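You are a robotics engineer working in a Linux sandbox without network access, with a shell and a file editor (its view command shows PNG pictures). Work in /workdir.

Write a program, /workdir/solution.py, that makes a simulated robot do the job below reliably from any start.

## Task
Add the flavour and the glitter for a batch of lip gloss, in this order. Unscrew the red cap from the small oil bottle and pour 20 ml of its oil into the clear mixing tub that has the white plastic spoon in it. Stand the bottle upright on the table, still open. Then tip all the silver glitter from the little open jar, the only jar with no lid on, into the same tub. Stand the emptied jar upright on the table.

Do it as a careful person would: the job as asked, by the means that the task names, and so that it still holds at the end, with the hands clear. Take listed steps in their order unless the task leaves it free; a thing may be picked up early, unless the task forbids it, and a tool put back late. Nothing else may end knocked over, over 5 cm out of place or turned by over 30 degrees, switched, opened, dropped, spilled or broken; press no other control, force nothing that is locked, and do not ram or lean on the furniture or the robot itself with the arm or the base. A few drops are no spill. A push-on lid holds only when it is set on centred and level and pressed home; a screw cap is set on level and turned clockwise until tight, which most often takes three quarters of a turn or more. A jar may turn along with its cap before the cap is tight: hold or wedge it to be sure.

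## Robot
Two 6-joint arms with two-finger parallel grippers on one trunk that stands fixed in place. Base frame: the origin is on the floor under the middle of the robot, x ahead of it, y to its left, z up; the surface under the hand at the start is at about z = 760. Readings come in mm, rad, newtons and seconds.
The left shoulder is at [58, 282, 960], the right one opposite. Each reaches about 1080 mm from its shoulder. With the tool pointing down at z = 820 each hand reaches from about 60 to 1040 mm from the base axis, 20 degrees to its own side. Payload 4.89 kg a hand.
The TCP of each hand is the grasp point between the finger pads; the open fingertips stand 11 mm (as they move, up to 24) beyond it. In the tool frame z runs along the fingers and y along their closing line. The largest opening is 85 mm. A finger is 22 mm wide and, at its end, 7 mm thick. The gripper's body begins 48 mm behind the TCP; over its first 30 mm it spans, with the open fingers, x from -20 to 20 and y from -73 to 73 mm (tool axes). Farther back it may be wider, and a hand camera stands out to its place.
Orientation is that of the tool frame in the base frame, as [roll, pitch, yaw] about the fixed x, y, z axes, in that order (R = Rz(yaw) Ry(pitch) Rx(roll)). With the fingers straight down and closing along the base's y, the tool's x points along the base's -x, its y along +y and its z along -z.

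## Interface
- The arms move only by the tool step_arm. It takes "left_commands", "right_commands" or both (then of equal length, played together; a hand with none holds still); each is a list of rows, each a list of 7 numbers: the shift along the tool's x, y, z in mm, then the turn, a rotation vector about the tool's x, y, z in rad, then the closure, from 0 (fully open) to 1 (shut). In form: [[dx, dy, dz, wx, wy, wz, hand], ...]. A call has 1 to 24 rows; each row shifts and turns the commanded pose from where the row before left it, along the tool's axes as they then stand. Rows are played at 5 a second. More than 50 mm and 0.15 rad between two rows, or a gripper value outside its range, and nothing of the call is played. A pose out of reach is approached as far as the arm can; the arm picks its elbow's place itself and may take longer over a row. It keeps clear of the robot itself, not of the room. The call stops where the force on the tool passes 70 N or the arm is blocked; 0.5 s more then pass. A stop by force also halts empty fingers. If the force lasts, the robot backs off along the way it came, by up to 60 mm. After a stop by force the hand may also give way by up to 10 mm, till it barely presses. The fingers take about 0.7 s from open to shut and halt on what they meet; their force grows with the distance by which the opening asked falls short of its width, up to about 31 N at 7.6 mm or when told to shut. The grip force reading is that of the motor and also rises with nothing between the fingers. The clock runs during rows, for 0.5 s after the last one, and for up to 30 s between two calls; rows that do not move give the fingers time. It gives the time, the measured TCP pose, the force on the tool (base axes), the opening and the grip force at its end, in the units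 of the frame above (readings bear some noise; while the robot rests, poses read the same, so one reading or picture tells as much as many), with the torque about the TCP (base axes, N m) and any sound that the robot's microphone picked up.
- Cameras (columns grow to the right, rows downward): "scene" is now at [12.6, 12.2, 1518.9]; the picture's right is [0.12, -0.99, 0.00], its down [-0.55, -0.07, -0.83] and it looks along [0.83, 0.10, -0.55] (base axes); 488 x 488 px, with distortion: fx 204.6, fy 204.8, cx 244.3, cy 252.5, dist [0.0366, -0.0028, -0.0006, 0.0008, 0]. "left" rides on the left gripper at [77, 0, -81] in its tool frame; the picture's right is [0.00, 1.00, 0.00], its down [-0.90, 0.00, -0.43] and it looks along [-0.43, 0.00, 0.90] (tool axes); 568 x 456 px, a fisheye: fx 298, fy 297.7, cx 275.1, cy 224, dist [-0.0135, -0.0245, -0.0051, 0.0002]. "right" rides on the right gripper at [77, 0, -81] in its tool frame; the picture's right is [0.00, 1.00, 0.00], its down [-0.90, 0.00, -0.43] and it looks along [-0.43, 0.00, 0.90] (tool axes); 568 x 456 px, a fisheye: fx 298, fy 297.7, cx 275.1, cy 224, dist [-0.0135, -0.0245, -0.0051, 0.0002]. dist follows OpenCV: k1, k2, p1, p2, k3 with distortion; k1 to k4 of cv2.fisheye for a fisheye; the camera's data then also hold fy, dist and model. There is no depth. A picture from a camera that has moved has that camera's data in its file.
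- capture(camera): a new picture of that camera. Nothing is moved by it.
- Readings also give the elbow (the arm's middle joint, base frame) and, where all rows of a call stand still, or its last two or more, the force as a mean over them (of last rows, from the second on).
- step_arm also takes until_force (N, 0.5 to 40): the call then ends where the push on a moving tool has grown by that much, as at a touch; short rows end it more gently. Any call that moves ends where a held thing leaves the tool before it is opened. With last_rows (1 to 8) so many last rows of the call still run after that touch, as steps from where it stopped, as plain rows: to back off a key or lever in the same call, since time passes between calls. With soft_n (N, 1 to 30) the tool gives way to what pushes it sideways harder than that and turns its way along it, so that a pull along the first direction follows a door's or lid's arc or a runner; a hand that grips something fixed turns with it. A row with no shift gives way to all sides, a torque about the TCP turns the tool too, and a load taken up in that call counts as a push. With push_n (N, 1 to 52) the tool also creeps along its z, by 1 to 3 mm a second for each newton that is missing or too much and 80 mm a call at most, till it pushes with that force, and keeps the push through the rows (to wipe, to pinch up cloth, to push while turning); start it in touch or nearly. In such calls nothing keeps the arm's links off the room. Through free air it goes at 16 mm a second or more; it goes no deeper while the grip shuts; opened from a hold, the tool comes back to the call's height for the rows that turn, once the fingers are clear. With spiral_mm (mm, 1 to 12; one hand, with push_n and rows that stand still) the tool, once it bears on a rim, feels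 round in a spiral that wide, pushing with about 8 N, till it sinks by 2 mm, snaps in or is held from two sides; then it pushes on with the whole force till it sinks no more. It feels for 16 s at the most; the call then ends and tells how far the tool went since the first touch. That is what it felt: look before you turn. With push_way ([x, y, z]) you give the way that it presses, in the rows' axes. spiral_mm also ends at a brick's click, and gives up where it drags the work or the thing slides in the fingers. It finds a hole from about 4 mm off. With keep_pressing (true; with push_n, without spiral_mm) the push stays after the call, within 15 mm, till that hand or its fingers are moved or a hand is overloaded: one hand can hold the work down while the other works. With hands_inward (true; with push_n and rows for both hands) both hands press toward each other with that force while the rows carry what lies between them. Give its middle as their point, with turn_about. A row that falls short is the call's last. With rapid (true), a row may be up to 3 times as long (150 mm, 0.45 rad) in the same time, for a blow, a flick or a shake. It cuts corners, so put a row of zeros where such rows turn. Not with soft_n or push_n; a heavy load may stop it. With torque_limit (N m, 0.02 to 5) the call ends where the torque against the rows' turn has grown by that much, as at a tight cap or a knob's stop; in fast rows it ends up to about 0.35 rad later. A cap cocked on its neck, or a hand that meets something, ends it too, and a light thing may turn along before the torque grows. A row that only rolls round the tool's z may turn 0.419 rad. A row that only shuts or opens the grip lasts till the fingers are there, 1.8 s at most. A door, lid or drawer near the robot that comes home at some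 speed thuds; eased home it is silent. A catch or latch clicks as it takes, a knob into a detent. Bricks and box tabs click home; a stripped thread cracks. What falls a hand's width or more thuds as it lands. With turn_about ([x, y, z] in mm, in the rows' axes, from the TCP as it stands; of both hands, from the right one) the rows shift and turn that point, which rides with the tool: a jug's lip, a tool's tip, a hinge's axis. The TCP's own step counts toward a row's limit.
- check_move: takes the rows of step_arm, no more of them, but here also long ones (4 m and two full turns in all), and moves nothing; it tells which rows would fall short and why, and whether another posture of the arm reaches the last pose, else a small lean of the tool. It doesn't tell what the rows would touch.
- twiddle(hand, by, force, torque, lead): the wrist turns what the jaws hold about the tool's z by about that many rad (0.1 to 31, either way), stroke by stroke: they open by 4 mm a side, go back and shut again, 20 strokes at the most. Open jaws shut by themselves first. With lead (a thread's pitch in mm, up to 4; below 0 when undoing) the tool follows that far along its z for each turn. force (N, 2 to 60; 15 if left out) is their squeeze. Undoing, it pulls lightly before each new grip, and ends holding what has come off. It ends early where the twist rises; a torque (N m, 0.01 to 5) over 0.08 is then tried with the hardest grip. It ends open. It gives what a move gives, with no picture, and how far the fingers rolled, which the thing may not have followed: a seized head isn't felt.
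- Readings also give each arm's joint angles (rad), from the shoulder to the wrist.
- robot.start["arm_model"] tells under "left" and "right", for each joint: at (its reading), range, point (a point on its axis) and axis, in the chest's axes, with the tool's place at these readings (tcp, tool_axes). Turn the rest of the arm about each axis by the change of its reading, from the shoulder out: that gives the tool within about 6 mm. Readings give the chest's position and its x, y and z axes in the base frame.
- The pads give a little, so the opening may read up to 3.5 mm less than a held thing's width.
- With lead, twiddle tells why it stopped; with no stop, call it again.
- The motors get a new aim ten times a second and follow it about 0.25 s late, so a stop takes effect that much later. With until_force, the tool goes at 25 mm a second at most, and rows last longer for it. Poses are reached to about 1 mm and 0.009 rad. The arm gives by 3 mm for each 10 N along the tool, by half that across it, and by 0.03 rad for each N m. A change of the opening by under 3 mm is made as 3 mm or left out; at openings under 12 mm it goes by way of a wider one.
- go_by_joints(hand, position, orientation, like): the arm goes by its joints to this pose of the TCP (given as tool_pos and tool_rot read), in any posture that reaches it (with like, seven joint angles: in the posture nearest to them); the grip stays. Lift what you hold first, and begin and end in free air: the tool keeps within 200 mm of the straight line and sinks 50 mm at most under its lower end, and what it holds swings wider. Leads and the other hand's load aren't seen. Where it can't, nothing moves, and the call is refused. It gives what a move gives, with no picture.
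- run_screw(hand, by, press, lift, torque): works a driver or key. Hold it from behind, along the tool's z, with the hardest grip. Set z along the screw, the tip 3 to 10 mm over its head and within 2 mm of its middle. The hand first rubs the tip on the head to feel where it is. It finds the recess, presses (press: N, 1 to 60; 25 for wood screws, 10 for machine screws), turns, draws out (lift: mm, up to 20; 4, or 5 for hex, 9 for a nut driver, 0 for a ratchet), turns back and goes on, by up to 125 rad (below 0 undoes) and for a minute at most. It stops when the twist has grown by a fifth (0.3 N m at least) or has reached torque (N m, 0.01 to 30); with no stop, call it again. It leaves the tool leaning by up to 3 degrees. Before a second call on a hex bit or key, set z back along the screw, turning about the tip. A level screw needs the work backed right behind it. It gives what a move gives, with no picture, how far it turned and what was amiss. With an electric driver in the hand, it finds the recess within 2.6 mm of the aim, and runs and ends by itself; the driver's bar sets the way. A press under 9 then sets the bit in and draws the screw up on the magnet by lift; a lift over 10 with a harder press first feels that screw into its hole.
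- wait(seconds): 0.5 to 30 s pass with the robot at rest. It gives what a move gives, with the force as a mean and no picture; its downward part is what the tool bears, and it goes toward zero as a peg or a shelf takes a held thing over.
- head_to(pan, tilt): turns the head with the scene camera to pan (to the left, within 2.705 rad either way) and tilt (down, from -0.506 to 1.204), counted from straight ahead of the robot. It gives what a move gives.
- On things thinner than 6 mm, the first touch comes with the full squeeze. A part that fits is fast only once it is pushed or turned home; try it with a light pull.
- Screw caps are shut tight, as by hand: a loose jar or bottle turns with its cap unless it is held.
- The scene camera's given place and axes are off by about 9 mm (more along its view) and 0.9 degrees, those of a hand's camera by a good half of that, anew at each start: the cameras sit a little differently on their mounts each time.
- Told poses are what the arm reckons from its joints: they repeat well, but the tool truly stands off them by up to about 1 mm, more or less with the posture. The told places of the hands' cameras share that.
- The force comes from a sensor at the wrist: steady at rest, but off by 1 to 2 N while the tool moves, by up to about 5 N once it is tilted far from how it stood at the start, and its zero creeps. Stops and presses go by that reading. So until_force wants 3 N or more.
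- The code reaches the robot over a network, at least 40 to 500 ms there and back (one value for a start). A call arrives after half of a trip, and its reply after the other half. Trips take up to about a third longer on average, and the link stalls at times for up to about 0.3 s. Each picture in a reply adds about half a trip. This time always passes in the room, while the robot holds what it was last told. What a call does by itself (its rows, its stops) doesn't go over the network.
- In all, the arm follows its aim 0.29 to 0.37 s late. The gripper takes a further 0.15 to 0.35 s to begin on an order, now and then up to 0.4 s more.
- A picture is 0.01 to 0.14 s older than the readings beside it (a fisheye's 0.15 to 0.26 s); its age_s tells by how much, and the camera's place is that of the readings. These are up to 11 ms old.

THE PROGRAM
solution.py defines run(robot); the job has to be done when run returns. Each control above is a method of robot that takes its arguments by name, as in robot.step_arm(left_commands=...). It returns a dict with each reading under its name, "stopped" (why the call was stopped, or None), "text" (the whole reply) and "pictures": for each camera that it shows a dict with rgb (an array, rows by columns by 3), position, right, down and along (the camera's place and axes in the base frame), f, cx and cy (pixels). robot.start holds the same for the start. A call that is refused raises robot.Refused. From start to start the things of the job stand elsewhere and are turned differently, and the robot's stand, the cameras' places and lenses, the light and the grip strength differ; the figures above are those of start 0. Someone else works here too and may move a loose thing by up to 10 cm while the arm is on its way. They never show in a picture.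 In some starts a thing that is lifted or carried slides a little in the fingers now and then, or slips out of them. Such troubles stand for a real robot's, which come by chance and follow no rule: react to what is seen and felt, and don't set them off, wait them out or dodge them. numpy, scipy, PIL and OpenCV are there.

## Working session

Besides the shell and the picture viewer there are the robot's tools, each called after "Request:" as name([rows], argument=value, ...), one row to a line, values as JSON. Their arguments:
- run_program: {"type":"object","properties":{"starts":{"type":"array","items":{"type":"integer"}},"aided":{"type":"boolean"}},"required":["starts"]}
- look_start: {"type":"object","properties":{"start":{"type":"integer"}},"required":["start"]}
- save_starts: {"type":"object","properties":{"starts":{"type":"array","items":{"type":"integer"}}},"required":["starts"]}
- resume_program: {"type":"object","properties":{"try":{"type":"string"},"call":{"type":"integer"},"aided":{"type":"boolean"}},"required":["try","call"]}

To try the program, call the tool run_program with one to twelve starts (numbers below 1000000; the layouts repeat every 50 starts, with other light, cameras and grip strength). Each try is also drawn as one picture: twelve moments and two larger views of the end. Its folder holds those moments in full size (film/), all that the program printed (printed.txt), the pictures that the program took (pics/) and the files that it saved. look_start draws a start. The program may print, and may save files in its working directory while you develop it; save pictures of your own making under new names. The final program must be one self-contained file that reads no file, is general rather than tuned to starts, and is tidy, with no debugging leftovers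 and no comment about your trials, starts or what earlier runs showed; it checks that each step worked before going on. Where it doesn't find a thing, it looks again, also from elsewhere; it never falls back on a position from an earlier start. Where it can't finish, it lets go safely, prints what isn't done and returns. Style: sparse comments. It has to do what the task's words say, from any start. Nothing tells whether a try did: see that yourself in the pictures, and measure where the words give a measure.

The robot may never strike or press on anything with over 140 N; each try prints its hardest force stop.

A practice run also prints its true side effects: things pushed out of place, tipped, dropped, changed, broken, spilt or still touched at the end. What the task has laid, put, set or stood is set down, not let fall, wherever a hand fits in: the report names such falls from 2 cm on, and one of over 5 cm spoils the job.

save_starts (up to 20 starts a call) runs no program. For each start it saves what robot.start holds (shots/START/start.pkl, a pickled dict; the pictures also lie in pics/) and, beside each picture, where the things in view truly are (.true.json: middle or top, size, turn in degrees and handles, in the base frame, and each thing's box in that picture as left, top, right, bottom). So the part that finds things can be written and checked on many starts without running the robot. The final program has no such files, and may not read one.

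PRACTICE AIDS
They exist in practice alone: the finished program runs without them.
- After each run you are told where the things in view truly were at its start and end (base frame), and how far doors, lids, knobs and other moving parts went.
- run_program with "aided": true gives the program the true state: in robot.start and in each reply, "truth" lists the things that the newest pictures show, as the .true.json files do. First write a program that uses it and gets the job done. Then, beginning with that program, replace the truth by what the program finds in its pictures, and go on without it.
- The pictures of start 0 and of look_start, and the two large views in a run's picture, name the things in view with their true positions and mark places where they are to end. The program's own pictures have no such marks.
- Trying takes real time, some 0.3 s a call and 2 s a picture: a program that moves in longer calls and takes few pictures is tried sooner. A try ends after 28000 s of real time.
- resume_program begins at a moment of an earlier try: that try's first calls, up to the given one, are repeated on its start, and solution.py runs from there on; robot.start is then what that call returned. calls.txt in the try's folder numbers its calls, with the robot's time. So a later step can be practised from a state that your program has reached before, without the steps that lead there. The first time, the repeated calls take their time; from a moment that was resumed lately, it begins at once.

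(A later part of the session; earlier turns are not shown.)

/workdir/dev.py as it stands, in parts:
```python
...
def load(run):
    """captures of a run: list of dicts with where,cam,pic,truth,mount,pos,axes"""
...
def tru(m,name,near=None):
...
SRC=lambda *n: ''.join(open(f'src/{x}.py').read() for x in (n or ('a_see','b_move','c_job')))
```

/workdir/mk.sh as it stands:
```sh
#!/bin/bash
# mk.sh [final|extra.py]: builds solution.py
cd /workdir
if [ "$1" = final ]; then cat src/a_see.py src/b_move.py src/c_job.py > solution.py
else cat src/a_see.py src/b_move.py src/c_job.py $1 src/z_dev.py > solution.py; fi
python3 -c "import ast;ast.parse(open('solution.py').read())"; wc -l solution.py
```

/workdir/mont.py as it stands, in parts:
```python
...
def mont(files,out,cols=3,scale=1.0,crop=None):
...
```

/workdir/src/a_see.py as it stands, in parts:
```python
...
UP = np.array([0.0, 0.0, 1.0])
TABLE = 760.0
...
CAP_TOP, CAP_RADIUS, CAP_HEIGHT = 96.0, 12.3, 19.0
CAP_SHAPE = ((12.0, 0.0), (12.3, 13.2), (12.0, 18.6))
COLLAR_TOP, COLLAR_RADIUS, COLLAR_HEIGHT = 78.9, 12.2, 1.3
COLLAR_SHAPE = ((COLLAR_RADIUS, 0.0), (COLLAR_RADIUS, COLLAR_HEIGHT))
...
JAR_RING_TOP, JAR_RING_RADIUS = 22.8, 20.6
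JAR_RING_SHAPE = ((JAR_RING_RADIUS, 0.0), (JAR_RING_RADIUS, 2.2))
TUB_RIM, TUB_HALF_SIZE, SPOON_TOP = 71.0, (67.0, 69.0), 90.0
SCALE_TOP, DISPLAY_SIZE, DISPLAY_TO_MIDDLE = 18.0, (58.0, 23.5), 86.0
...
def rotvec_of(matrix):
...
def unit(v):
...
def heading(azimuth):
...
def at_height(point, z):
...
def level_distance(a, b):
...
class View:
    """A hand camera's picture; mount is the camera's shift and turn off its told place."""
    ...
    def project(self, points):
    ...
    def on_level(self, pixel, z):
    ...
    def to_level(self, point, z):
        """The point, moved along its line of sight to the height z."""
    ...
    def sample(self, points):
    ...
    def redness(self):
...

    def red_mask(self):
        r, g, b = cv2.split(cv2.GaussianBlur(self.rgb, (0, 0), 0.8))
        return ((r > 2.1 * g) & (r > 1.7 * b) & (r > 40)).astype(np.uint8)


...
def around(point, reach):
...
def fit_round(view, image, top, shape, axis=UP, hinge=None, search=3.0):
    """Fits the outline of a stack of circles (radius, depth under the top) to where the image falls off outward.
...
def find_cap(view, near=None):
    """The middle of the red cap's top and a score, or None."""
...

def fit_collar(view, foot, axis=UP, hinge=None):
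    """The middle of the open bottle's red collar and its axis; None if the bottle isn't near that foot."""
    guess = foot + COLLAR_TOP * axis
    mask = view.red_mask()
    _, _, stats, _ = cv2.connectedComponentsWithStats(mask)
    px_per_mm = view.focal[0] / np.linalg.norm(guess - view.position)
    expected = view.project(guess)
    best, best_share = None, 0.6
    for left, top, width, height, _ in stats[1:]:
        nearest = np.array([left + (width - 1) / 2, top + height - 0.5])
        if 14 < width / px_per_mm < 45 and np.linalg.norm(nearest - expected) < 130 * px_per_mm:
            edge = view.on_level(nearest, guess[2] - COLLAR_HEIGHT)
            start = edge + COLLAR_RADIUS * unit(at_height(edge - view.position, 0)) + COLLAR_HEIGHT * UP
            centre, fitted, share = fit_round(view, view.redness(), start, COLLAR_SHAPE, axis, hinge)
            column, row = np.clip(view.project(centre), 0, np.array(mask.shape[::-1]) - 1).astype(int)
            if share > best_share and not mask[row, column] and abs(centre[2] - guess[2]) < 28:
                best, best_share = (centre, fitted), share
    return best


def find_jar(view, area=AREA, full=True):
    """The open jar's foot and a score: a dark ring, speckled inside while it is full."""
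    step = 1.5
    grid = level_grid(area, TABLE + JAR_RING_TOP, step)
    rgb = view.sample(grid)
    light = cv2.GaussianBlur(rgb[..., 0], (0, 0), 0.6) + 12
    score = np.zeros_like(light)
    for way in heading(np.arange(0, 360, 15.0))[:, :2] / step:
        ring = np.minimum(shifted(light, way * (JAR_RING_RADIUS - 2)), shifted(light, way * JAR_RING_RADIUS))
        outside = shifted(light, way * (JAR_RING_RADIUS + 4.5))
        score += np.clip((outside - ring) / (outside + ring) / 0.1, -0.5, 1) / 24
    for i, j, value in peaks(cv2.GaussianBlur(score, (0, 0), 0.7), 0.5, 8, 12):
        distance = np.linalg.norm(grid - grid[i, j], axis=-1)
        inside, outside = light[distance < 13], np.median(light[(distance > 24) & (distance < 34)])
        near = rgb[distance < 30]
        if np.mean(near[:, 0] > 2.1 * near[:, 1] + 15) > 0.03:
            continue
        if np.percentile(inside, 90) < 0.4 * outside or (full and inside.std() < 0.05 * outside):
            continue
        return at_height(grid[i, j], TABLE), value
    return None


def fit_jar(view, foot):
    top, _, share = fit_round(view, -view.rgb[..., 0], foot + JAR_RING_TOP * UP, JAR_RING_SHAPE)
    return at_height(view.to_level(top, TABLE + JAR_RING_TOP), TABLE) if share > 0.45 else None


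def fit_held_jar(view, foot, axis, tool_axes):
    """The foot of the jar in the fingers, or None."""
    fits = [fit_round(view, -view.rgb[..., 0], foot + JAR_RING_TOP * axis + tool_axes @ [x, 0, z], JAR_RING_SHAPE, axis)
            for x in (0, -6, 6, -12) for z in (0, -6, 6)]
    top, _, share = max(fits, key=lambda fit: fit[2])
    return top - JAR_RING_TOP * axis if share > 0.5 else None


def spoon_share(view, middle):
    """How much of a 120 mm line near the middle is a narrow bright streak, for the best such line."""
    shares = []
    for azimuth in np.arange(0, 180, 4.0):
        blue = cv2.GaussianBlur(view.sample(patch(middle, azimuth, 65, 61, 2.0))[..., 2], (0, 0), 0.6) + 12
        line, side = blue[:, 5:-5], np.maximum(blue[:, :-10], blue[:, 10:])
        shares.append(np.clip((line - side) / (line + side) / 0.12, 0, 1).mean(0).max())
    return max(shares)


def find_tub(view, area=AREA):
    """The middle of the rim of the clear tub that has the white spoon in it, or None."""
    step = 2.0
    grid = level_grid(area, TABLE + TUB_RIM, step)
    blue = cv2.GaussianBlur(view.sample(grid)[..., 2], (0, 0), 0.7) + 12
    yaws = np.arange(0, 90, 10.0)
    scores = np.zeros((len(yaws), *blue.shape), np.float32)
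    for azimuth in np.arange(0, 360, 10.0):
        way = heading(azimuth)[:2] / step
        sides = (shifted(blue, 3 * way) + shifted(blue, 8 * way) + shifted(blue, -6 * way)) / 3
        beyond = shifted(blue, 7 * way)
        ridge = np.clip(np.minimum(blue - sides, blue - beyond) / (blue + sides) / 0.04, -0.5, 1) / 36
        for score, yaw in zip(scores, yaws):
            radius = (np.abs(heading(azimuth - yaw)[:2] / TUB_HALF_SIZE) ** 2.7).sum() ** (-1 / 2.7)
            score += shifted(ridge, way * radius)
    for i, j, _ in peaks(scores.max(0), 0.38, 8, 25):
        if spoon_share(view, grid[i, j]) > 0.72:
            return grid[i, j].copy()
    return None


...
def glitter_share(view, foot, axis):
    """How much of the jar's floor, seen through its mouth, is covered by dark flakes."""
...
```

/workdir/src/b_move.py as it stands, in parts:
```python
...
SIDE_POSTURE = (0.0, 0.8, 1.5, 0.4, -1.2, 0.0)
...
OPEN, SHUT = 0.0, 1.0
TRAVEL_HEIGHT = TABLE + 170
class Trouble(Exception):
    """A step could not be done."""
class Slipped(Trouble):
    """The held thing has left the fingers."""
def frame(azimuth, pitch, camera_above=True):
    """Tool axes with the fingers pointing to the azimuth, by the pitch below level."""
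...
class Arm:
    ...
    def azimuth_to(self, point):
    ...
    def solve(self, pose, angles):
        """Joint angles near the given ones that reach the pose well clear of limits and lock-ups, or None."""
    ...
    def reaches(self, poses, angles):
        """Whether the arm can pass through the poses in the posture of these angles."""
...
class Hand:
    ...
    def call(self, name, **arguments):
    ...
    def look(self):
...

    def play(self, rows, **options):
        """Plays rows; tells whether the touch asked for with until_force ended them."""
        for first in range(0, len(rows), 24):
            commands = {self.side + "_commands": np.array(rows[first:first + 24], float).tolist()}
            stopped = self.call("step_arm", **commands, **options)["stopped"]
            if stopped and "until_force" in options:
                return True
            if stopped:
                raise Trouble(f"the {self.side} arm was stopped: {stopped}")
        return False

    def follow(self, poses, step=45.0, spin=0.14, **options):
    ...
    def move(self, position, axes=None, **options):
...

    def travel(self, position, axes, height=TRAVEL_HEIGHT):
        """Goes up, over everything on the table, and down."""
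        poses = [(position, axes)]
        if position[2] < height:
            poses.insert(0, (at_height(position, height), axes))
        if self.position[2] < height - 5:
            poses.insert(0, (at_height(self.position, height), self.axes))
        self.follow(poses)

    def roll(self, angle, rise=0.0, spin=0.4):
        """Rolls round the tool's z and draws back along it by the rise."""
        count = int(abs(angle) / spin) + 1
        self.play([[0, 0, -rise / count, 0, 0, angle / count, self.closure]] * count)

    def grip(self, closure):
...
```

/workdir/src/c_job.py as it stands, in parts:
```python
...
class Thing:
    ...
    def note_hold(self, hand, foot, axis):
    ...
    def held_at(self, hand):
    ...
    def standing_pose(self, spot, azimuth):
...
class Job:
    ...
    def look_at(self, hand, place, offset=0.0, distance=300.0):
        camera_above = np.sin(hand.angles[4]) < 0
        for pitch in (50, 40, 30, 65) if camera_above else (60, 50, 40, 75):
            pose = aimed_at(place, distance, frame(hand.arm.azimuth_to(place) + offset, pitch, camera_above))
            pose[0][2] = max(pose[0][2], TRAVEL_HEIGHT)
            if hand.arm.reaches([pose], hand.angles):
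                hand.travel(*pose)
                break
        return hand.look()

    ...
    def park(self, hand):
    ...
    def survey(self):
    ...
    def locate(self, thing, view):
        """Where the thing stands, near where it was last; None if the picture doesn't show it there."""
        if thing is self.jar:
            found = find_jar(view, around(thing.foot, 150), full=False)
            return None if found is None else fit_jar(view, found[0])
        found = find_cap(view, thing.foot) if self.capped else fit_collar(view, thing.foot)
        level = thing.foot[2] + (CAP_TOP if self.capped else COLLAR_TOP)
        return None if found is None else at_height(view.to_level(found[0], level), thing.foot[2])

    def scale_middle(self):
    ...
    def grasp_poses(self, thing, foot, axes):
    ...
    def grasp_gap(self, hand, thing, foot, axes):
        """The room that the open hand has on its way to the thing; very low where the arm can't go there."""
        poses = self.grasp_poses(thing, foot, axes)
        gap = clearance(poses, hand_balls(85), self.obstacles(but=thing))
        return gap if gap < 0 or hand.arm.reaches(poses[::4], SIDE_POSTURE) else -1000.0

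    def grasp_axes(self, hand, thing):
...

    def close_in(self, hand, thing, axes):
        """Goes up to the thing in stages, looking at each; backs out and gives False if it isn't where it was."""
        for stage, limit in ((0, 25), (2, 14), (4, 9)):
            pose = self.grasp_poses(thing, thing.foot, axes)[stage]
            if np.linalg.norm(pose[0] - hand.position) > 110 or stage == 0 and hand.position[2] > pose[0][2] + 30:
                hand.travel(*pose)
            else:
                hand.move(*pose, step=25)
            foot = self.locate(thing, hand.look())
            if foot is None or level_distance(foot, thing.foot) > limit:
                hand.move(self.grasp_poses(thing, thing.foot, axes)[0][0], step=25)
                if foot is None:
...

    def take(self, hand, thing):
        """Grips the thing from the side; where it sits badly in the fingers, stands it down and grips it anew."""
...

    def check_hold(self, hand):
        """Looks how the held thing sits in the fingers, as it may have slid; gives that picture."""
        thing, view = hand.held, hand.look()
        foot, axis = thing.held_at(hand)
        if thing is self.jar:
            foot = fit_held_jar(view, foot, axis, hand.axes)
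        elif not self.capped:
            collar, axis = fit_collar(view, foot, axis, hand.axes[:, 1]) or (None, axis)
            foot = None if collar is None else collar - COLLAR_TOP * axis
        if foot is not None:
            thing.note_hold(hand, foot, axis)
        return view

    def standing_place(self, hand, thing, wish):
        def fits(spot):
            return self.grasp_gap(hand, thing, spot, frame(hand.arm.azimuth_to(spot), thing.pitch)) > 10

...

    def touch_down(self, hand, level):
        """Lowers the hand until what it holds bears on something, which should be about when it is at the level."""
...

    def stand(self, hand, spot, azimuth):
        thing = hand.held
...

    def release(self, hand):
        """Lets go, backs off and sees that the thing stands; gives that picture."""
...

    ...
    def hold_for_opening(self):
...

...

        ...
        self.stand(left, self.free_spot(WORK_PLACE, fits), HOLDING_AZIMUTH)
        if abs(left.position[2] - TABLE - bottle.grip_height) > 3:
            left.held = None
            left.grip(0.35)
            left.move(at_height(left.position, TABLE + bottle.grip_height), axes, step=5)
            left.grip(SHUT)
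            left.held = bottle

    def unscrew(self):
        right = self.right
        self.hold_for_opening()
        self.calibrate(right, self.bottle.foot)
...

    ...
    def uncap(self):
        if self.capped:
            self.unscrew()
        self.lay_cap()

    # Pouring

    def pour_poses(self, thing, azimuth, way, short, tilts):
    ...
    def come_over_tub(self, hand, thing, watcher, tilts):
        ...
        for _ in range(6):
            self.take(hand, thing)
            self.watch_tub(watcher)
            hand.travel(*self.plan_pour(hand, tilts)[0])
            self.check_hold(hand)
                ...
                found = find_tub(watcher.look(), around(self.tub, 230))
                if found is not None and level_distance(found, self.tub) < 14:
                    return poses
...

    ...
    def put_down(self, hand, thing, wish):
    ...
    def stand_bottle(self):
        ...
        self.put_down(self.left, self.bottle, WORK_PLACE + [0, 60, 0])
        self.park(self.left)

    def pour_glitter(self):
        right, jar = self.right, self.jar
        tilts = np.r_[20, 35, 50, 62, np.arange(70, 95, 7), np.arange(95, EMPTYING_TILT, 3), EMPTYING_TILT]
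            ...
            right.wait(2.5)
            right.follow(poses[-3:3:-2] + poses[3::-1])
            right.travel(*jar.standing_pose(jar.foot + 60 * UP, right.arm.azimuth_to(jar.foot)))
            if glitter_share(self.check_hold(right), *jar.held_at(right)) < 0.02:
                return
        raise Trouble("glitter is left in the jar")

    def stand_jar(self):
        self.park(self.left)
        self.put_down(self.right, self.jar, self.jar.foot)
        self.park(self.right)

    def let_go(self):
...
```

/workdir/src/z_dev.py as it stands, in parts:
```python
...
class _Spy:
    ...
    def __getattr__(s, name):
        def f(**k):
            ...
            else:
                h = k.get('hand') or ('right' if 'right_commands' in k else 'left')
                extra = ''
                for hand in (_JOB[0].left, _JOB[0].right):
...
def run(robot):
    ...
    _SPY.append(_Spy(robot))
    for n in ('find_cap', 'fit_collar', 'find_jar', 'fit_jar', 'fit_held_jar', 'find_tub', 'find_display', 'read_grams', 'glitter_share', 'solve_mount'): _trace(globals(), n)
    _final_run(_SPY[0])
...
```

View /tmp/m.png

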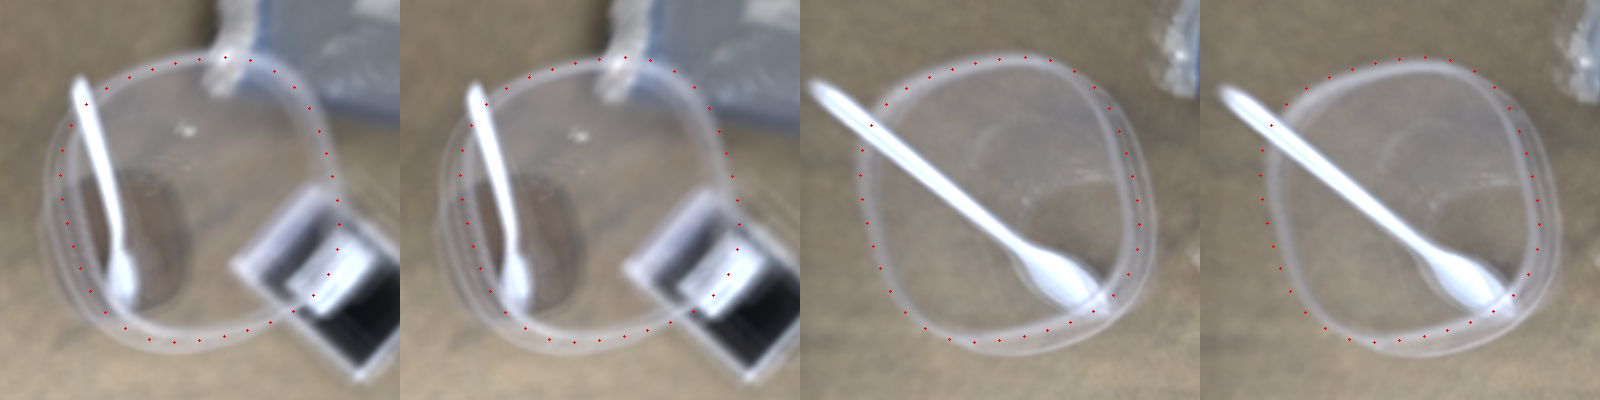

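```bash
cd /workdir && grep -E -A1 "PIC.*check_hold" runs/015_start19/log.txt | grep -v "^--" | cut -c1-130 | sed -n '2,10p'; grep -E "^16[3-9]|^17[0-5]" runs/015_start19/log.txt | cut -c1-150; grep -A1 -E "PIC.*check_hold" runs/014_start13/log.txt | grep fit_collar; python3 - <<'E'
from dev import *
ims=[]
for run in ('015_start19','014_start13'):
    for m in load(run):
        if 'check_hold' in m['where'] and 'pour_oil' in m['where']: ims.append(m['file'])
mont(ims,'/tmp/m.png',6,1.0,(170,130,400,400))
E
```

```text
43.3 IN[ 1  1 -3]t0 l uncap>unscrew>hold_for_opening>stand>move n2 [650.5, 217.9, 816.6] w35.1 F[1.2, -1.2, 1.5] 
  PIC 16 left pour_oil>weigh>stand>check_hold {'cher': ([913.0, 361.0, 860.0], 0), 'mixi': ([910.0, -50.0, 799.0], 0), 'glit': ([8
     = fit_collar (array([914.082, 360.32 , 893.213]), array([ 0.009, -0.002,  1.   ]))
  PIC 22 left pour_oil>come_over_tub>check_hold {'cher': ([906.0, -47.0, 886.0], 12), 'mixi': ([910.0, -50.0, 799.0], 0), 'glit': 
     = fit_collar None
  PIC 25 left pour_oil>weigh>stand>check_hold {'cher': ([905.0, 361.0, 834.0], 4), 'mixi': ([910.0, -50.0, 799.0], 0), 'glit': ([8
     = fit_collar (array([904.52 , 360.413, 868.264]), array([-0.076,  0.004,  0.997]))
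  PIC 30 left stand_bottle>put_down>stand>check_hold {'cher': ([644.0, 279.0, 839.0], 0), 'mixi': ([910.0, -50.0, 799.0], 0), 'gli
     = fit_collar (array([645.399, 278.082, 871.924]), array([ 0.003, -0.001,  1.   ]))
163.7 IN[-25   0   1]t2 l pour_oil>weigh>travel n9 [671.6, 220.5, 929.7] w34.0 F[1.3, -0.9, 0.7] 
166.8 IN[-26   0   0]t4 l pour_oil>weigh>stand>travel n9 [912.2, 360.7, 858.9] w34.0 F[1.0, -0.6, 1.3] 
168.2 IN[-26   1   0]t0 l pour_oil>weigh>stand>move n1 [919.4, 360.2, 857.3] w34.0 F[0.5, -0.6, 0.9] 
170.2 IN[-26   1   0]t0 l pour_oil>weigh>stand>touch_down>move n9 [919.3, 359.8, 848.9] w34.0 F[1.6, -0.6, 2.3] stopped in row 6 (left hand): the forc
172.1 l pour_oil>weigh>release>grip n1 [919.3, 359.8, 848.9] w84.7 F[1.1, -0.6, 1.5] 
174.0 l pour_oil>weigh>release>move n5 [788.6, 371.0, 898.4] w84.7 F[1.2, -0.6, 1.0] 
     = fit_collar (array([912.907, 410.611, 890.246]), array([-0.018,  0.002,  1.   ]))
     = fit_collar None
     = fit_collar (array([912.75 , 409.581, 871.04 ]), array([-0.009,  0.004,  1.   ]))
     = fit_collar (array([646.06 , 277.125, 871.196]), array([-0.003,  0.   ,  1.   ]))
```

View /tmp/m.png

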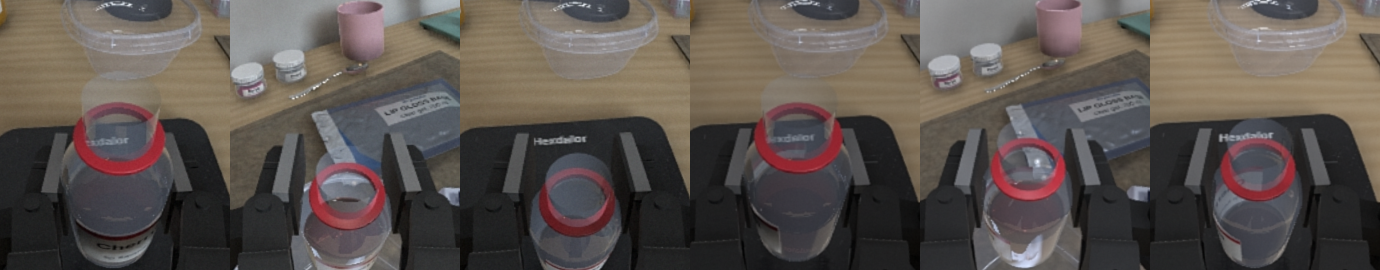

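```bash
cd /workdir && python3 - <<'E'
p='src/a_see.py'; s=open(p).read()
old=s[s.index("        if 14 < width / px_per_mm < 45"):s.index("def find_jar")]
s=s.replace(old,'''        if not (14 < width / px_per_mm < 45 and np.linalg.norm(nearest - expected) < 130 * px_per_mm):
            continue
        for lower in (0, 14, 28):
            edge = view.on_level(nearest, guess[2] - COLLAR_HEIGHT - lower)
            start = edge + COLLAR_RADIUS * unit(at_height(edge - view.position, 0)) + COLLAR_HEIGHT * UP
            centre, fitted, share = fit_round(view, view.redness(), start, COLLAR_SHAPE, axis, hinge)
            column, row = np.clip(view.project(centre), 0, np.array(mask.shape[::-1]) - 1).astype(int)
            if share > best_share and not mask[row, column] and -36 < centre[2] - guess[2] < 25:
                best, best_share = (centre, fitted), share + 0.05
    return best


''')
s=s.replace("TUB_RIM, TUB_HALF_SIZE, SPOON_TOP = 71.0, (67.0, 69.0), 90.0","TUB_RIM, TUB_HALF_SIZE, SPOON_TOP = 70.0, (64.0, 70.0), 90.0")
s=s.replace("yaws = np.arange(0, 90, 10.0)","yaws = np.arange(0, 180, 15.0)")
open(p,'w').write(s)
E
cat > t22.py <<'E'
from dev import *
from multiprocessing import Pool
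exec(SRC('a_see'))
def one(run):
    out=[]; col=[]
    M=load(run)
    for m in M:
        v=View(m['pic'],m['mount'])
        if m['where'].endswith('watch_tub>look_at') or m['where'].endswith('come_over_tub') or (m['where']=='survey>search>look_at' and m['cam']=='right'):
            if len(out)>6: continue
            t=np.array(tru(m,'mixing tub')['centre']); f=find_tub(v,around(t+[30,-40,0],230)); out.append(m['cam'][0]+str(None if f is None else (f-t)[:2].astype(int)))
        if 'check_hold' in m['where'] and m['cam']=='left' and 'uncap' not in m['where']:
            A=m['axes']; ax=A@(UP@frame_(17)); foot=m['pos']-45*ax; f=fit_collar(v,foot,ax,A[:,1]); t=tru(m,'cherry oil bottle')
            col.append(str(None if f is None else ((f[0]-(COLLAR_TOP-46.5)*f[1]-t['centre'])@A).round().astype(int)))
    return run[5:]+' '+' '.join(out)+'  '+' '.join(col)
def frame_(p):
    p=np.radians(p); z=heading(0)*np.cos(p)-UP*np.sin(p); x=heading(0)*np.sin(p)+UP*np.cos(p); return np.column_stack([x,np.cross(z,x),z])
print('\n'.join(Pool(2).map(one,sorted(glob.glob('runs/015_*'))+['runs/014_start13','runs/014_start7','runs/014_start10'])))
E
python3 t22.py
cat > /tmp/x.py <<'E'

def run(robot):
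    job = Job(robot); job.survey(); h = job.left
    print(job.bottle.foot)
    def check(poses):
        position, axes, rows = h.position, h.axes, []
        for goal, ga in poses:
            rows.append([*(goal - position) @ axes, *rotvec_of(axes.T @ ga), 0.0]); position, axes = goal, ga
        return robot.check_move(left_commands=np.array(rows).tolist())
    first = True
    for pitch in (17, 27, 37, 47):
        for off in (0, 30, -30):
            ax = frame(h.arm.azimuth_to(job.bottle.foot) + off, pitch); P = job.grasp_poses(job.bottle, job.bottle.foot, ax)
            r = check([(at_height(P[0][0], 930), ax), P[0], P[2], P[4]])
            if first: print({k: v for k, v in r.items() if k not in ('truth',)}); first = False
            print(pitch, off, P[0][0].round(), round(job.grasp_gap(h, job.bottle, job.bottle.foot, ax)), h.arm.solve(P[0], SIDE_POSTURE), r['text'][:330])
E
./mk.sh /tmp/x.py
```

```text
015_start1 r[ 4 -4] r[-2  0] r[-2  0] l[ 0 -2] l[-2 -4]  [0 0 0] [0 0 0] [0 0 0] [ 0 -1  0]
015_start14 r[-2 -4] r[-2  2] r[-4 -2] l[2 0] l[0 0] l[-2 -2]  [ 0  1 -1] [-1  1 -1] [0 1 0] [ 0  0 -1]
015_start15 r[4 0] r[0 2] r[0 2] l[ 0 -4] l[ 0 -2] l[ 0 -2] l[ 0 -2]  [-1  0 -1] [-1 -1 -2] [ 0  0 -2] [-1  0 -2]
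015_start18 r[ 4 -4] r[0 2] r[0 2] l[ 4 -4] l[-2 -2]  [0 0 0] [0 0 0] [0 0 0] [-1  0  0]
015_start19 r[-10  -4] r[-2 -2] r[-6 -6] l[ 0 -4] l[-4 10]  [1 1 1] None [2 1 1] [1 1 1]
015_start20 r[-6 -4] r[0 2] r[-2  0] l[ 2 -4] l[ 0 -2] l[ 0 -2] l[ 0 -2]  [ 0 -2  0] [ 0 -2 -1] [ 0 -2  0] [ 0 -2 -1]
015_start21 r[ 6 -2] r[0 2] r[0 2] l[ 4 -2] l[ 2 -2] l[ 2 -2] l[ 2 -2]  [ 0  0 -1] [ 0  0 -1] [ 0  0 -1] [ 0  0 -1]
015_start22 r[-10 -10] r[-2  0] r[-4 -4] l[ 2 -6] l[-2  2]  [ 0  0 -1] [ 0  0 -1] [ 0  0 -1] [ 0  0 -1]
015_start23 r[10 -2] r[0 2] r[-2  2] l[ 0 -4] l[ 0 -2]  [ 1  0 -1] [ 1  0 -2] [ 1 -1 -1] [ 1  0 -1]
015_start5 r[0 4]  
015_start6 r[2 6] r[0 2] r[0 0] l[ 2 -4] l[ 0 -4]  [2 1 0] [ 2  0 -1] [ 2  0 -1] [ 1  1 -1]
015_start7 r[-14 -14] r[2 2] r[0 2] l[ 0 -2] l[2 0] l[ 0 -2] l[ 0 -4]  [-1  0 -1] [-1  0 -2] [-1  0 -1] [ 0  0 -1]
014_start13 r[0 0] r[0 2] r[0 2] l[ 4 -6] l[ 2 -6]  [0 1 1] [1 2 0] [1 2 0] [0 2 0]
014_start7 r[-14 -14] r[0 6]  [-1  0 -1] [ 0  0 -1]
014_start10 r[10 -2] r[2 0] r[ 0 -4] l[-2 -2] l[ 0 -2]  [ 0  0 -2] [-1  0 -1] [ 0 -1 -1] [ 0  0 -1]
1159 solution.py
```

Request:
run_program(starts=[5], aided=true)

```text
start 5: the program crashed; ended at 27 s after 16 calls; force stops 0; side effects: none; picture: runs/016_start5/film.png
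truly, at the start (base frame, mm): cherry oil bottle middle [514.0, 336.0, 806.0], turned 21.0 degrees; mixing tub middle [860.0, 0.0, 799.0], turned -76.0 degrees; work table top [875.0, -50.0, 760.0], turned -90.0 degrees; glitter jar middle [517.0, -116.0, 776.0], turned -144.0 degrees; lid middle [514.0, 336.0, 849.0], turned 21.0 degrees; kitchen scale tare button middle [774.0, 355.0, 779.0], slid to -0.0 (shut 0.0, open 2.0); kitchen scale middle [860.0, 410.0, 769.0], turned -90.0 degrees; lid middle [600.0, -350.0, 764.0], turned -90.0 degrees
truly, at the end (base frame, mm): cherry oil bottle middle [514.0, 336.0, 806.0], turned 21.0 degrees; mixing tub middle [860.0, 0.0, 799.0], turned -76.0 degrees; work table top [875.0, -50.0, 760.0], turned -90.0 degrees; glitter jar middle [517.0, -116.0, 776.0], turned -144.0 degrees; lid middle [514.0, 336.0, 849.0], turned 21.0 degrees; kitchen scale tare button middle [774.0, 355.0, 779.0], slid to -0.0 (shut 0.0, open 2.0); lid middle [600.0, -350.0, 764.0], turned -90.0 degrees; kitchen scale middle [860.0, 410.0, 769.0], turned -90.0 degrees; pigment pouch middle [811.0, -431.0, 763.0], turned -86.0 degrees; pigment pouch middle [808.0, -538.0, 763.0], turned -93.0 degrees; lid middle [890.0, 610.0, 849.0], turned -81.0 degrees; red pouch zip middle [853.0, -428.0, 763.0], turned to -0.0 degrees (shut 0.0, open 70.0); lid middle [780.0, 650.0, 791.0], turned -87.0 degrees; purple pouch zip middle [850.0, -540.0, 763.0], turned to -0.0 degrees (shut 0.0, open 70.0); glitter jar middle [780.0, 650.0, 776.0], turned -87.0 degrees; vanilla oil bottle middle [890.0, 610.0, 806.0], turned -81.0 degrees
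truly, parts that move: kitchen scale tare button slides from 0 (shut) to 2 (open) mm: -0 at the start, -0 to -0 on the way, -0 at the end; blue pouch zip turns from 0 (shut) to 70 (open) degrees: -0 at the start, -0 to -0 on the way, -0 at the end; red pouch zip turns from 0 (shut) to 70 (open) degrees: -0 at the start, -0 to -0 on the way, -0 at the end; purple pouch zip turns from 0 (shut) to 70 (open) degrees: -0 at the start, -0 to -0 on the way, -0 at the end
[513.737 335.798 760.   ]
Traceback (most recent call last):
  File "solution.py", line 1157, in run
    _final_run(_SPY[0])
    ~~~~~~~~~~^^^^^^^^^
  File "solution.py", line 1111, in run
    r = check([(at_height(P[0][0], 930), ax), P[0], P[2], P[4]])
  File "solution.py", line 1106, in check
    return robot.check_move(left_commands=np.array(rows).tolist())
           ~~~~~~~~~~~~~~~~^^^^^^^^^^^^^^^^^^^^^^^^^^^^^^^^^^^^^^^
  File "solution.py", line 1140, in f
    print(f"{r['time']:.1f}{extra} {h[0]} {where} n{len(k.get(h + '_commands', []))} {r[h + '_tool_pos']} w{r[h + '_grip_width']} F{r[h + '_force']} {(r['stopped'] or '')[:110]}", file=s._log, flush=True)
             ~^^^^^^^^
KeyError: 'time'
```

```bash
cd /workdir && python3 - <<'E'
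p='src/z_dev.py'; s=open(p).read()
s=s.replace("            else:\n                h = k.get('hand')","            elif name != 'check_move':\n                h = k.get('hand')")
open(p,'w').write(s)
E
./mk.sh /tmp/x.py; python3 - <<'E'
from dev import *
src=SRC().replace("            column, row = np.clip","            print(lower,start,centre,fitted,share,width,height)\n            column, row = np.clip")
exec(src)
m=load('015_start19')[21]; v=View(m['pic'],m['mount']); A=m['axes']; ax=A@(UP@frame(0,17)); foot=m['pos']-45*ax
print(fit_collar(v,foot,ax,A[:,1]), tru(m,'cherry oil bottle')['centre']+32.4*ax)
r=v.redness()[230:330,240:340]; mont([cv2.cvtColor(((r+100)*1.2).clip(0,255).astype(np.uint8),cv2.COLOR_GRAY2BGR),cv2.cvtColor(v.red_mask()[230:330,240:340]*255,cv2.COLOR_GRAY2BGR),m['pic']['rgb'][230:330,240:340,::-1].copy()],'/tmp/m.png',3,3)
E
```

```text
1159 solution.py
None [900.27 -46.92 917.89]
```

View /tmp/m.png

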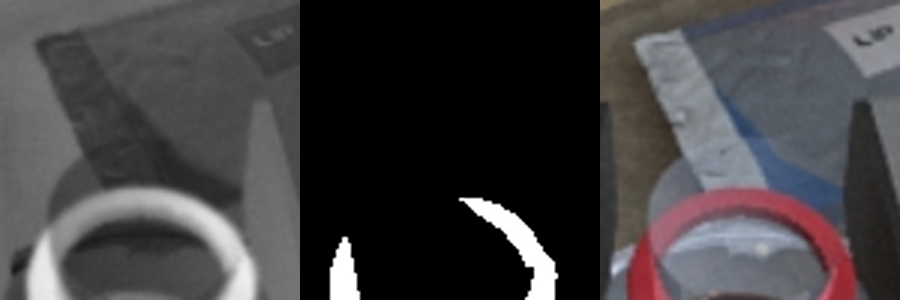

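Request:
run_program(starts=[5], aided=true)

```text
start 5: the program ran to its end; ended at 31 s after 27 calls; force stops 0; side effects: none; picture: runs/017_start5/film.png
truly, at the start (base frame, mm): cherry oil bottle middle [514.0, 336.0, 806.0], turned 21.0 degrees; mixing tub middle [860.0, 0.0, 799.0], turned -76.0 degrees; work table top [875.0, -50.0, 760.0], turned -90.0 degrees; glitter jar middle [517.0, -116.0, 776.0], turned -144.0 degrees; lid middle [514.0, 336.0, 849.0], turned 21.0 degrees; kitchen scale tare button middle [774.0, 355.0, 779.0], slid to -0.0 (shut 0.0, open 2.0); kitchen scale middle [860.0, 410.0, 769.0], turned -90.0 degrees; lid middle [600.0, -350.0, 764.0], turned -90.0 degrees
truly, at the end (base frame, mm): cherry oil bottle middle [514.0, 336.0, 806.0], turned 21.0 degrees; mixing tub middle [860.0, 0.0, 799.0], turned -76.0 degrees; work table top [875.0, -50.0, 760.0], turned -90.0 degrees; glitter jar middle [517.0, -116.0, 776.0], turned -144.0 degrees; lid middle [514.0, 336.0, 849.0], turned 21.0 degrees; kitchen scale tare button middle [774.0, 355.0, 779.0], slid to -0.0 (shut 0.0, open 2.0); lid middle [600.0, -350.0, 764.0], turned -90.0 degrees; kitchen scale middle [860.0, 410.0, 769.0], turned -90.0 degrees; pigment pouch middle [811.0, -431.0, 763.0], turned -86.0 degrees; pigment pouch middle [808.0, -538.0, 763.0], turned -93.0 degrees; red pouch zip middle [853.0, -428.0, 763.0], turned to -0.0 degrees (shut 0.0, open 70.0); lid middle [780.0, 650.0, 791.0], turned -87.0 degrees; purple pouch zip middle [850.0, -540.0, 763.0], turned to -0.0 degrees (shut 0.0, open 70.0); glitter jar middle [780.0, 650.0, 776.0], turned -87.0 degrees; vanilla oil bottle middle [890.0, 610.0, 806.0],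 turned -81.0 degrees; plastic spoon middle [863.0, 31.0, 805.0], turned -137.0 degrees
truly, parts that move: kitchen scale tare button slides from 0 (shut) to 2 (open) mm: -0 at the start, -0 to -0 on the way, -0 at the end; blue pouch zip turns from 0 (shut) to 70 (open) degrees: -0 at the start, -0 to -0 on the way, -0 at the end; red pouch zip turns from 0 (shut) to 70 (open) degrees: -0 at the start, -0 to -0 on the way, -0 at the end; purple pouch zip turns from 0 (shut) to 70 (open) degrees: -0 at the start, -0 to -0 on the way, -0 at the end
[513.796 335.722 760.   ]
{'stopped': None, 'text': "left hand would fall short: row 1, 2, 3, 4 (row 1: the arm would meet the robot's body; short by 75.0 mm and 0.052 rad; another posture of the arm reaches the last pose)", 'left hand would fall short': "row 1, 2, 3, 4 (row 1: the arm would meet the robot's body; short by 75.0 mm and 0.052 rad; another posture of the arm reaches the last pose)", 'pictures': {}}
17 0 [382. 360. 846.] -1000 None left hand would fall short: row 1, 2, 3, 4 (row 1: the arm would meet the robot's body; short by 75.0 mm and 0.052 rad; another posture of the arm reaches the last pose)
17 30 [388. 291. 846.] 198 [ 0.47   0.219  2.56   0.791 -2.336  0.298] every row is in reach
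17 -30 [412. 423. 846.] 165 [-1.329  0.927  2.454 -0.734 -0.545 -2.615] every row is in reach
27 0 [391. 358. 869.] -1000 None left hand would fall short: row 1, 2, 3 (row 1: the arm would meet the robot's body; short by 45.0 mm and 0.035 rad; another posture of the arm reaches the last pose)
27 30 [396. 294. 869.] 198 [ 0.381  0.071  2.466  0.37  -2.2    0.38 ] every row is in reach
27 -30 [419. 417. 869.] 165 [-1.209  0.591  2.44  -0.698 -0.577 -2.241] every row is in reach
37 0 [404. 356. 889.] 185 [-0.846 -0.269  2.629 -0.182 -0.817 -0.786] left hand would fall short: row 2 (row 2: the arm would meet the robot's body; short by 34.0 mm and 0.0 rad; another posture of the arm reaches the last pose)
37 30 [408. 298. 889.] 198 [ 0.274 -0.     2.353  0.038 -2.049  0.401] every row is in reach
37 -30 [429. 408. 889.] 165 [-1.042  0.32   2.362 -0.692 -0.666 -1.862] every row is in reach
47 0 [420. 353. 907.] 185 [-0.546 -0.192  2.408 -0.318 -1.099 -0.58 ] every row is in reach
47 30 [424. 304. 907.] 196 [ 0.167 -0.002  2.223 -0.237 -1.908  0.386] every row is in reach
47 -30 [441. 398. 907.] 165 [-0.841  0.171  2.241 -0.709 -0.821 -1.541] every row is in reach
t 26.6 weights None None tilt None
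```

```bash
cd /workdir && python3 - <<'E'
p='src/a_see.py'; s=open(p).read()
s=s.replace('''    def red_mask(self):
        r, g, b = cv2.split(cv2.GaussianBlur(self.rgb, (0, 0), 0.8))
        return ((r > 2.1 * g) & (r > 1.7 * b) & (r > 40)).astype(np.uint8)
''','''    def darkness(self):
        return -self.rgb[..., 0]

    def red_mask(self, ratio=2.1):
        r, g, b = cv2.split(cv2.GaussianBlur(self.rgb, (0, 0), 0.8))
        return ((r > ratio * g) & (r > 0.81 * ratio * b) & (r > 40)).astype(np.uint8)
''')
old=s[s.index("def fit_collar"):s.index("def find_jar")]
s=s.replace(old,'''def find_collar(view, foot):
    """The middle of the red collar of the open bottle that stands near this foot, or None."""
    guess = foot + COLLAR_TOP * UP
    px_per_mm = view.focal[0] / np.linalg.norm(guess - view.position)
    best, best_share = None, 0.6
    for mask in (view.red_mask(), view.red_mask(1.7)):
        for left, top, width, height, _ in cv2.connectedComponentsWithStats(mask)[2][1:]:
            edge = view.on_level([left + (width - 1) / 2, top + height - 0.5], guess[2] - COLLAR_HEIGHT)
            if not 12 < width / px_per_mm < 55 or level_distance(edge, guess) > 150:
                continue
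            start = edge + COLLAR_RADIUS * unit(at_height(edge - view.position, 0)) + COLLAR_HEIGHT * UP
            centre, _, share = fit_round(view, view.redness(), start, COLLAR_SHAPE)
            hollow = view.sample(centre[None, None])[0, 0]
            if share > best_share and hollow[0] < 2.1 * hollow[1] and abs(centre[2] - guess[2]) < 15:
                best, best_share = centre, share
    return best


def fit_held(view, image, top, shape, axis, tool_axes, slide, hinge=None):
    """Like fit_round, for a ring that may have slid that far between the fingers; None where it isn't clear."""
    fits = [fit_round(view, image, top + tool_axes @ [x, 0, z], shape, axis, hinge)
            for x in np.arange(6, -slide, -6) for z in (0, -6, 6)]
    top, axis, share = max(fits, key=lambda fit: fit[2])
    return (top, axis) if share > 0.5 else None


''')
old=s[s.index("def fit_held_jar"):s.index("def spoon_share")]
s=s.replace(old,"")
s=s.replace("fit_round(view, -view.rgb[..., 0], foot","fit_round(view, view.darkness(), foot")
open(p,'w').write(s)

p='src/b_move.py'; s=open(p).read()
old=s[s.index("    def travel("):s.index("    def roll(")]
s=s.replace(old,'''    def route(self, position, axes):
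        """Poses that lead up, over everything on the table, and down."""
        poses = [(position, axes)]
        if level_distance(position, self.position) > 15:
            if position[2] < TRAVEL_HEIGHT:
                poses.insert(0, (at_height(position, TRAVEL_HEIGHT), axes))
            if self.position[2] < TRAVEL_HEIGHT - 5:
                poses.insert(0, (at_height(self.position, TRAVEL_HEIGHT), self.axes))
        return poses

    def travel(self, position, axes):
        self.follow(self.route(position, axes))

    def can_go(self, poses):
        """Whether the arm can travel to the first pose and on through the others without meeting the robot."""
        path = [(self.position, self.axes), *self.route(*poses[0]), *poses[1:]]
        rows = [[*(goal - position) @ axes, *rotvec_of(axes.T @ goal_axes), self.closure]
                for (position, axes), (goal, goal_axes) in zip(path, path[1:])]
        try:
            return "fall short" not in self.robot.check_move(**self.commands(rows))["text"]
        except self.robot.Refused:
            return False

''')
s=s.replace('''    def play(self, rows''','''    def commands(self, rows):
        return {self.side + "_commands": np.array(rows, float).tolist()}

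    def play(self, rows''')
s=s.replace('''            commands = {self.side + "_commands": np.array(rows[first:first + 24], float).tolist()}
            stopped = self.call("step_arm", **commands, **options)["stopped"]
''','''            stopped = self.call("step_arm", **self.commands(rows[first:first + 24]), **options)["stopped"]
''')
open(p,'w').write(s)

p='src/c_job.py'; s=open(p).read()
s=s.replace("if hand.arm.reaches([pose], hand.angles):","if hand.arm.reaches([pose], hand.angles) and hand.can_go([pose]):")
s=s.replace('''        found = find_cap(view, thing.foot) if self.capped else fit_collar(view, thing.foot)
        level = thing.foot[2] + (CAP_TOP if self.capped else COLLAR_TOP)
        return None if found is None else at_height(view.to_level(found[0], level), thing.foot[2])
''','''        if self.capped:
            top, height = (find_cap(view, thing.foot) or [None])[0], CAP_TOP
        else:
            top, height = find_collar(view, thing.foot), COLLAR_TOP
        return None if top is None else at_height(view.to_level(top, thing.foot[2] + height), thing.foot[2])
''')
s=s.replace('''        return gap if gap < 0 or hand.arm.reaches(poses[::4], SIDE_POSTURE) else -1000.0
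''','''        return gap if gap < -5 or hand.arm.reaches(poses[::4], SIDE_POSTURE) and hand.can_go(poses[::2]) else -1000.0
''')
old=s[s.index("    def check_hold"):s.index("    def standing_place")]
s=s.replace(old,'''    def check_hold(self, hand):
        """Looks how the held thing sits in the fingers, as it may have slid; gives that picture."""
        thing, view = hand.held, hand.look()
        foot, axis = thing.held_at(hand)
        if thing is self.jar:
            height, image, shape, slide, hinge = JAR_RING_TOP, view.darkness(), JAR_RING_SHAPE, 20, None
        else:
            height, shape = (CAP_TOP, CAP_SHAPE) if self.capped else (COLLAR_TOP, COLLAR_SHAPE)
            image, slide, hinge = view.redness(), 32, None if self.capped else hand.axes[:, 1]
        found = fit_held(view, image, foot + height * axis, shape, axis, hand.axes, slide, hinge)
        if found is not None:
            top, axis = found
            thing.note_hold(hand, top - height * axis, axis)
        return view

''')
old=s[s.index("    def stand(self"):s.index("    def release")]
s=s.replace(old,'''    def hover(self, hand, spot, azimuth):
        hand.travel(*hand.held.standing_pose(spot + 40 * UP, azimuth))
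        return self.check_hold(hand)

    def stand(self, hand, spot, azimuth):
        thing = hand.held
        self.hover(hand, spot, azimuth)
        position, axes = thing.standing_pose(spot, azimuth)
        hand.move(at_height(position, min(position[2] + 25, hand.position[2])), axes, step=15)
        self.touch_down(hand, position[2])
        thing.foot = at_height(thing.held_at(hand)[0], spot[2])
        thing.note_hold(hand, thing.foot, UP)

''')
old=s[s.index("        if abs(left.position[2] - TABLE - bottle.grip_height) > 3:"):s.index("    def unscrew")]
s=s.replace(old,'''        left.held = None
        left.grip(0.35)
        left.move(*self.grasp_poses(bottle, bottle.foot, axes)[-1], step=8)
        left.grip(SHUT)
        if abs(left.width - bottle.width) > 4:
            raise Slipped("the bottle isn't between the fingers")
        left.held = bottle

''')
s=s.replace("level_distance(found, self.tub) < 14","level_distance(found, self.tub) < 20")
old=s[s.index("            right.travel(*jar.standing_pose(jar.foot + 60"):s.index('        raise Trouble("glitter is left')]
s=s.replace(old,'''            view = self.hover(right, *self.standing_place(right, jar, jar.foot))
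            if glitter_share(view, *jar.held_at(right)) < 0.02:
                return
''')
s=s.replace('''        self.park(self.left)
        self.put_down(self.right, self.jar, self.jar.foot)
        self.park(self.right)
''','''        self.put_down(self.right, self.jar, self.jar.foot)
        self.park(self.right)
''')
s=s.replace('''            right.follow(poses[-3:3:-2] + poses[3::-1])
''','''            right.follow(poses[-3:3:-2] + poses[3::-1])
            self.park(self.left)
''')
s=s.replace('''        self.take(hand, thing)
        self.stand(hand, *self.standing_place(hand, thing, wish))
''','''        if hand.held is None:
            self.take(hand, thing)
        self.stand(hand, *self.standing_place(hand, thing, wish))
''')
open(p,'w').write(s)
p='src/z_dev.py'; s=open(p).read()
s=s.replace("'fit_collar'","'find_collar'").replace("'fit_held_jar'","'fit_held'")
open(p,'w').write(s)
E
cat > t22.py <<'E'
from dev import *
from multiprocessing import Pool
exec(SRC())
def one(run):
    out=[]; col=[]
    for m in load(run):
        v=View(m['pic'],m['mount']); A=m['axes']
        if 'check_hold' in m['where']:
            if m['cam']=='left':
                capped='uncap' in m['where']; t=tru(m,'cherry oil bottle'); H=CAP_TOP if capped else COLLAR_TOP
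                ax=A@(UP@frame(0,17 if not capped else np.degrees(np.arcsin(-A[2,2])))); foot=m['pos']-45*ax
                f=fit_held(v,v.redness(),foot+H*ax,CAP_SHAPE if capped else COLLAR_SHAPE,ax,A,32,None if capped else A[:,1]); half=46.5
            else:
                t=tru(m,'glitter jar'); ax=A@(UP@frame(0,27)); foot=m['pos']+A@((-22*UP+5*heading(0))@frame(0,27)); H=JAR_RING_TOP; half=16
                f=fit_held(v,v.darkness(),foot+H*ax,JAR_RING_SHAPE,ax,A,20)
            col.append(m['cam'][0]+str(None if f is None else ((f[0]-(H-half)*f[1]-t['centre'])@A).round().astype(int)[[0,2]]).replace('  ',' '))
        elif m['cam']=='left' and ('pour_oil' in m['where'] or 'stand_bottle' in m['where']) and m['where'].split('>')[-1] in('release','close_in'):
            t=np.array(tru(m,'cherry oil bottle')['centre'])-46.5*UP; f=find_collar(v,t+[20,-30,0]); out.append('None' if f is None else str(round(level_distance(v.to_level(f,t[2]+COLLAR_TOP),t),1)))
    return run[5:]+' '+' '.join(out)+'  '+''.join(col)
print('\n'.join(Pool(2).map(one,sorted(glob.glob('runs/015_*'))+['runs/014_start13','runs/014_start10'])))
E
time python3 t22.py; ./mk.sh
```

```text
015_start1 0.2 0.6 0.7 0.6 0.9 1.1 1.1 0.9 0.5  l[0 0]l[0 0]l[0 0]l[0 0]l[0 0]r[ 0 -2]r[ 0 -1]r[ 0 -1]
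015_start14 0.4 0.6 0.4 0.6 0.4 0.7 0.4 0.8 0.3  l[-1 -1]l[0 0]l[0 0]l[-1 -1]l[ 0 -1]l[ 0 -1]r[0 0]r[0 0]r[0 1]
015_start15 1.3 1.7 1.5 1.8 0.5 1.2 2.1 2.2 0.3  l[-1 -2]l[-1 -1]l[-1 -2]l[ 0 -2]l[-1 -2]r[ 1 -2]r[ 1 -3]r[ 1 -2]r[ 0 -3]r[ 0 -2]r[ 0 -2]r[ 1 -2]
015_start18 0.9 1.6 0.9 1.2 1.7 1.6 0.5 0.8 0.7  l[0 0]l[-1 0]l[0 0]l[0 0]l[-1 1]r[ 1 -3]r[ 1 -2]r[ 1 -2]
015_start19 2.8 2.5 3.1 2.7 3.1 3.5 3.2 3.0 2.2  l[1 1]l[1 1]l[2 2]l[2 1]l[1 1]r[ 0 -3]r[-1 -2]r[ 0 -3]
015_start20 1.2 0.9 1.6 1.3 1.3 1.1 1.5 1.7 0.8  l[0 0]l[0 0]l[ 0 -1]l[0 0]l[0 0]r[1 1]r[2 1]r[1 1]r[1 0]r[1 1]r[0 0]r[0 1]
015_start21 3.1 3.0 0.6 1.0 1.5 1.8 0.5 0.5 2.0  l[-1 0]l[ 0 -1]l[ 0 -1]l[ 0 -1]l[ 0 -1]r[ 1 -2]r[ 2 -3]r[ 2 -4]r[ 1 -3]r[ 0 -2]r[ 1 -2]r[ 1 -2]r[-2 0]r[-3 2]r[ 1 -3]r[ 2 -4]r[ 2 -3]r[ 1 -4]
015_start22 0.6 0.5 0.4 1.3 0.8 1.1 0.3 0.6 0.5  l[-1 -1]l[ 0 -1]l[ 0 -1]l[ 0 -1]l[ 0 -1]r[ 0 -2]r[-1 0]r[-2 0]
015_start23 2.9 2.0 0.2 0.2 2.9 2.1 0.8 0.7 2.7  l[0 0]l[ 1 -1]l[ 1 -2]l[ 1 -1]l[ 1 -1]r[ 1 -3]r[ 1 -2]r[ 2 -3]
015_start5   
015_start6 4.7 6.0 3.0 2.5 5.5 7.2 4.1 2.3 4.6  l[ 2 -2]l[2 0]l[2 0]l[ 2 -1]l[ 2 -1]l[ 1 -1]r[ 1 -1]r[ 0 -2]r[ 1 -2]
015_start7 1.3 1.0 0.9 0.6 0.6 0.9 1.0 1.3 1.4  l[ 0 -1]l[-1 -1]l[-1 -2]l[-1 -1]l[ 0 -1]r[-1 -1]r[-2 1]r[-3 2]r[ 0 -2]r[ 0 -1]r[-1 1]
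014_start13 3.1 2.9 2.6 2.7 2.6 3.4 2.6 2.4 2.3  l[0 1]l[1 0]l[1 0]l[0 1]
014_start10 1.3 1.1 0.9 0.5 0.5 0.4 0.3 0.4 1.2  l[ 0 -2]l[-1 -1]l[ 0 -1]l[ 0 -1]
1166 solution.py
real	0m29.853s
user	0m50.887s
sys	0m3.657s
```

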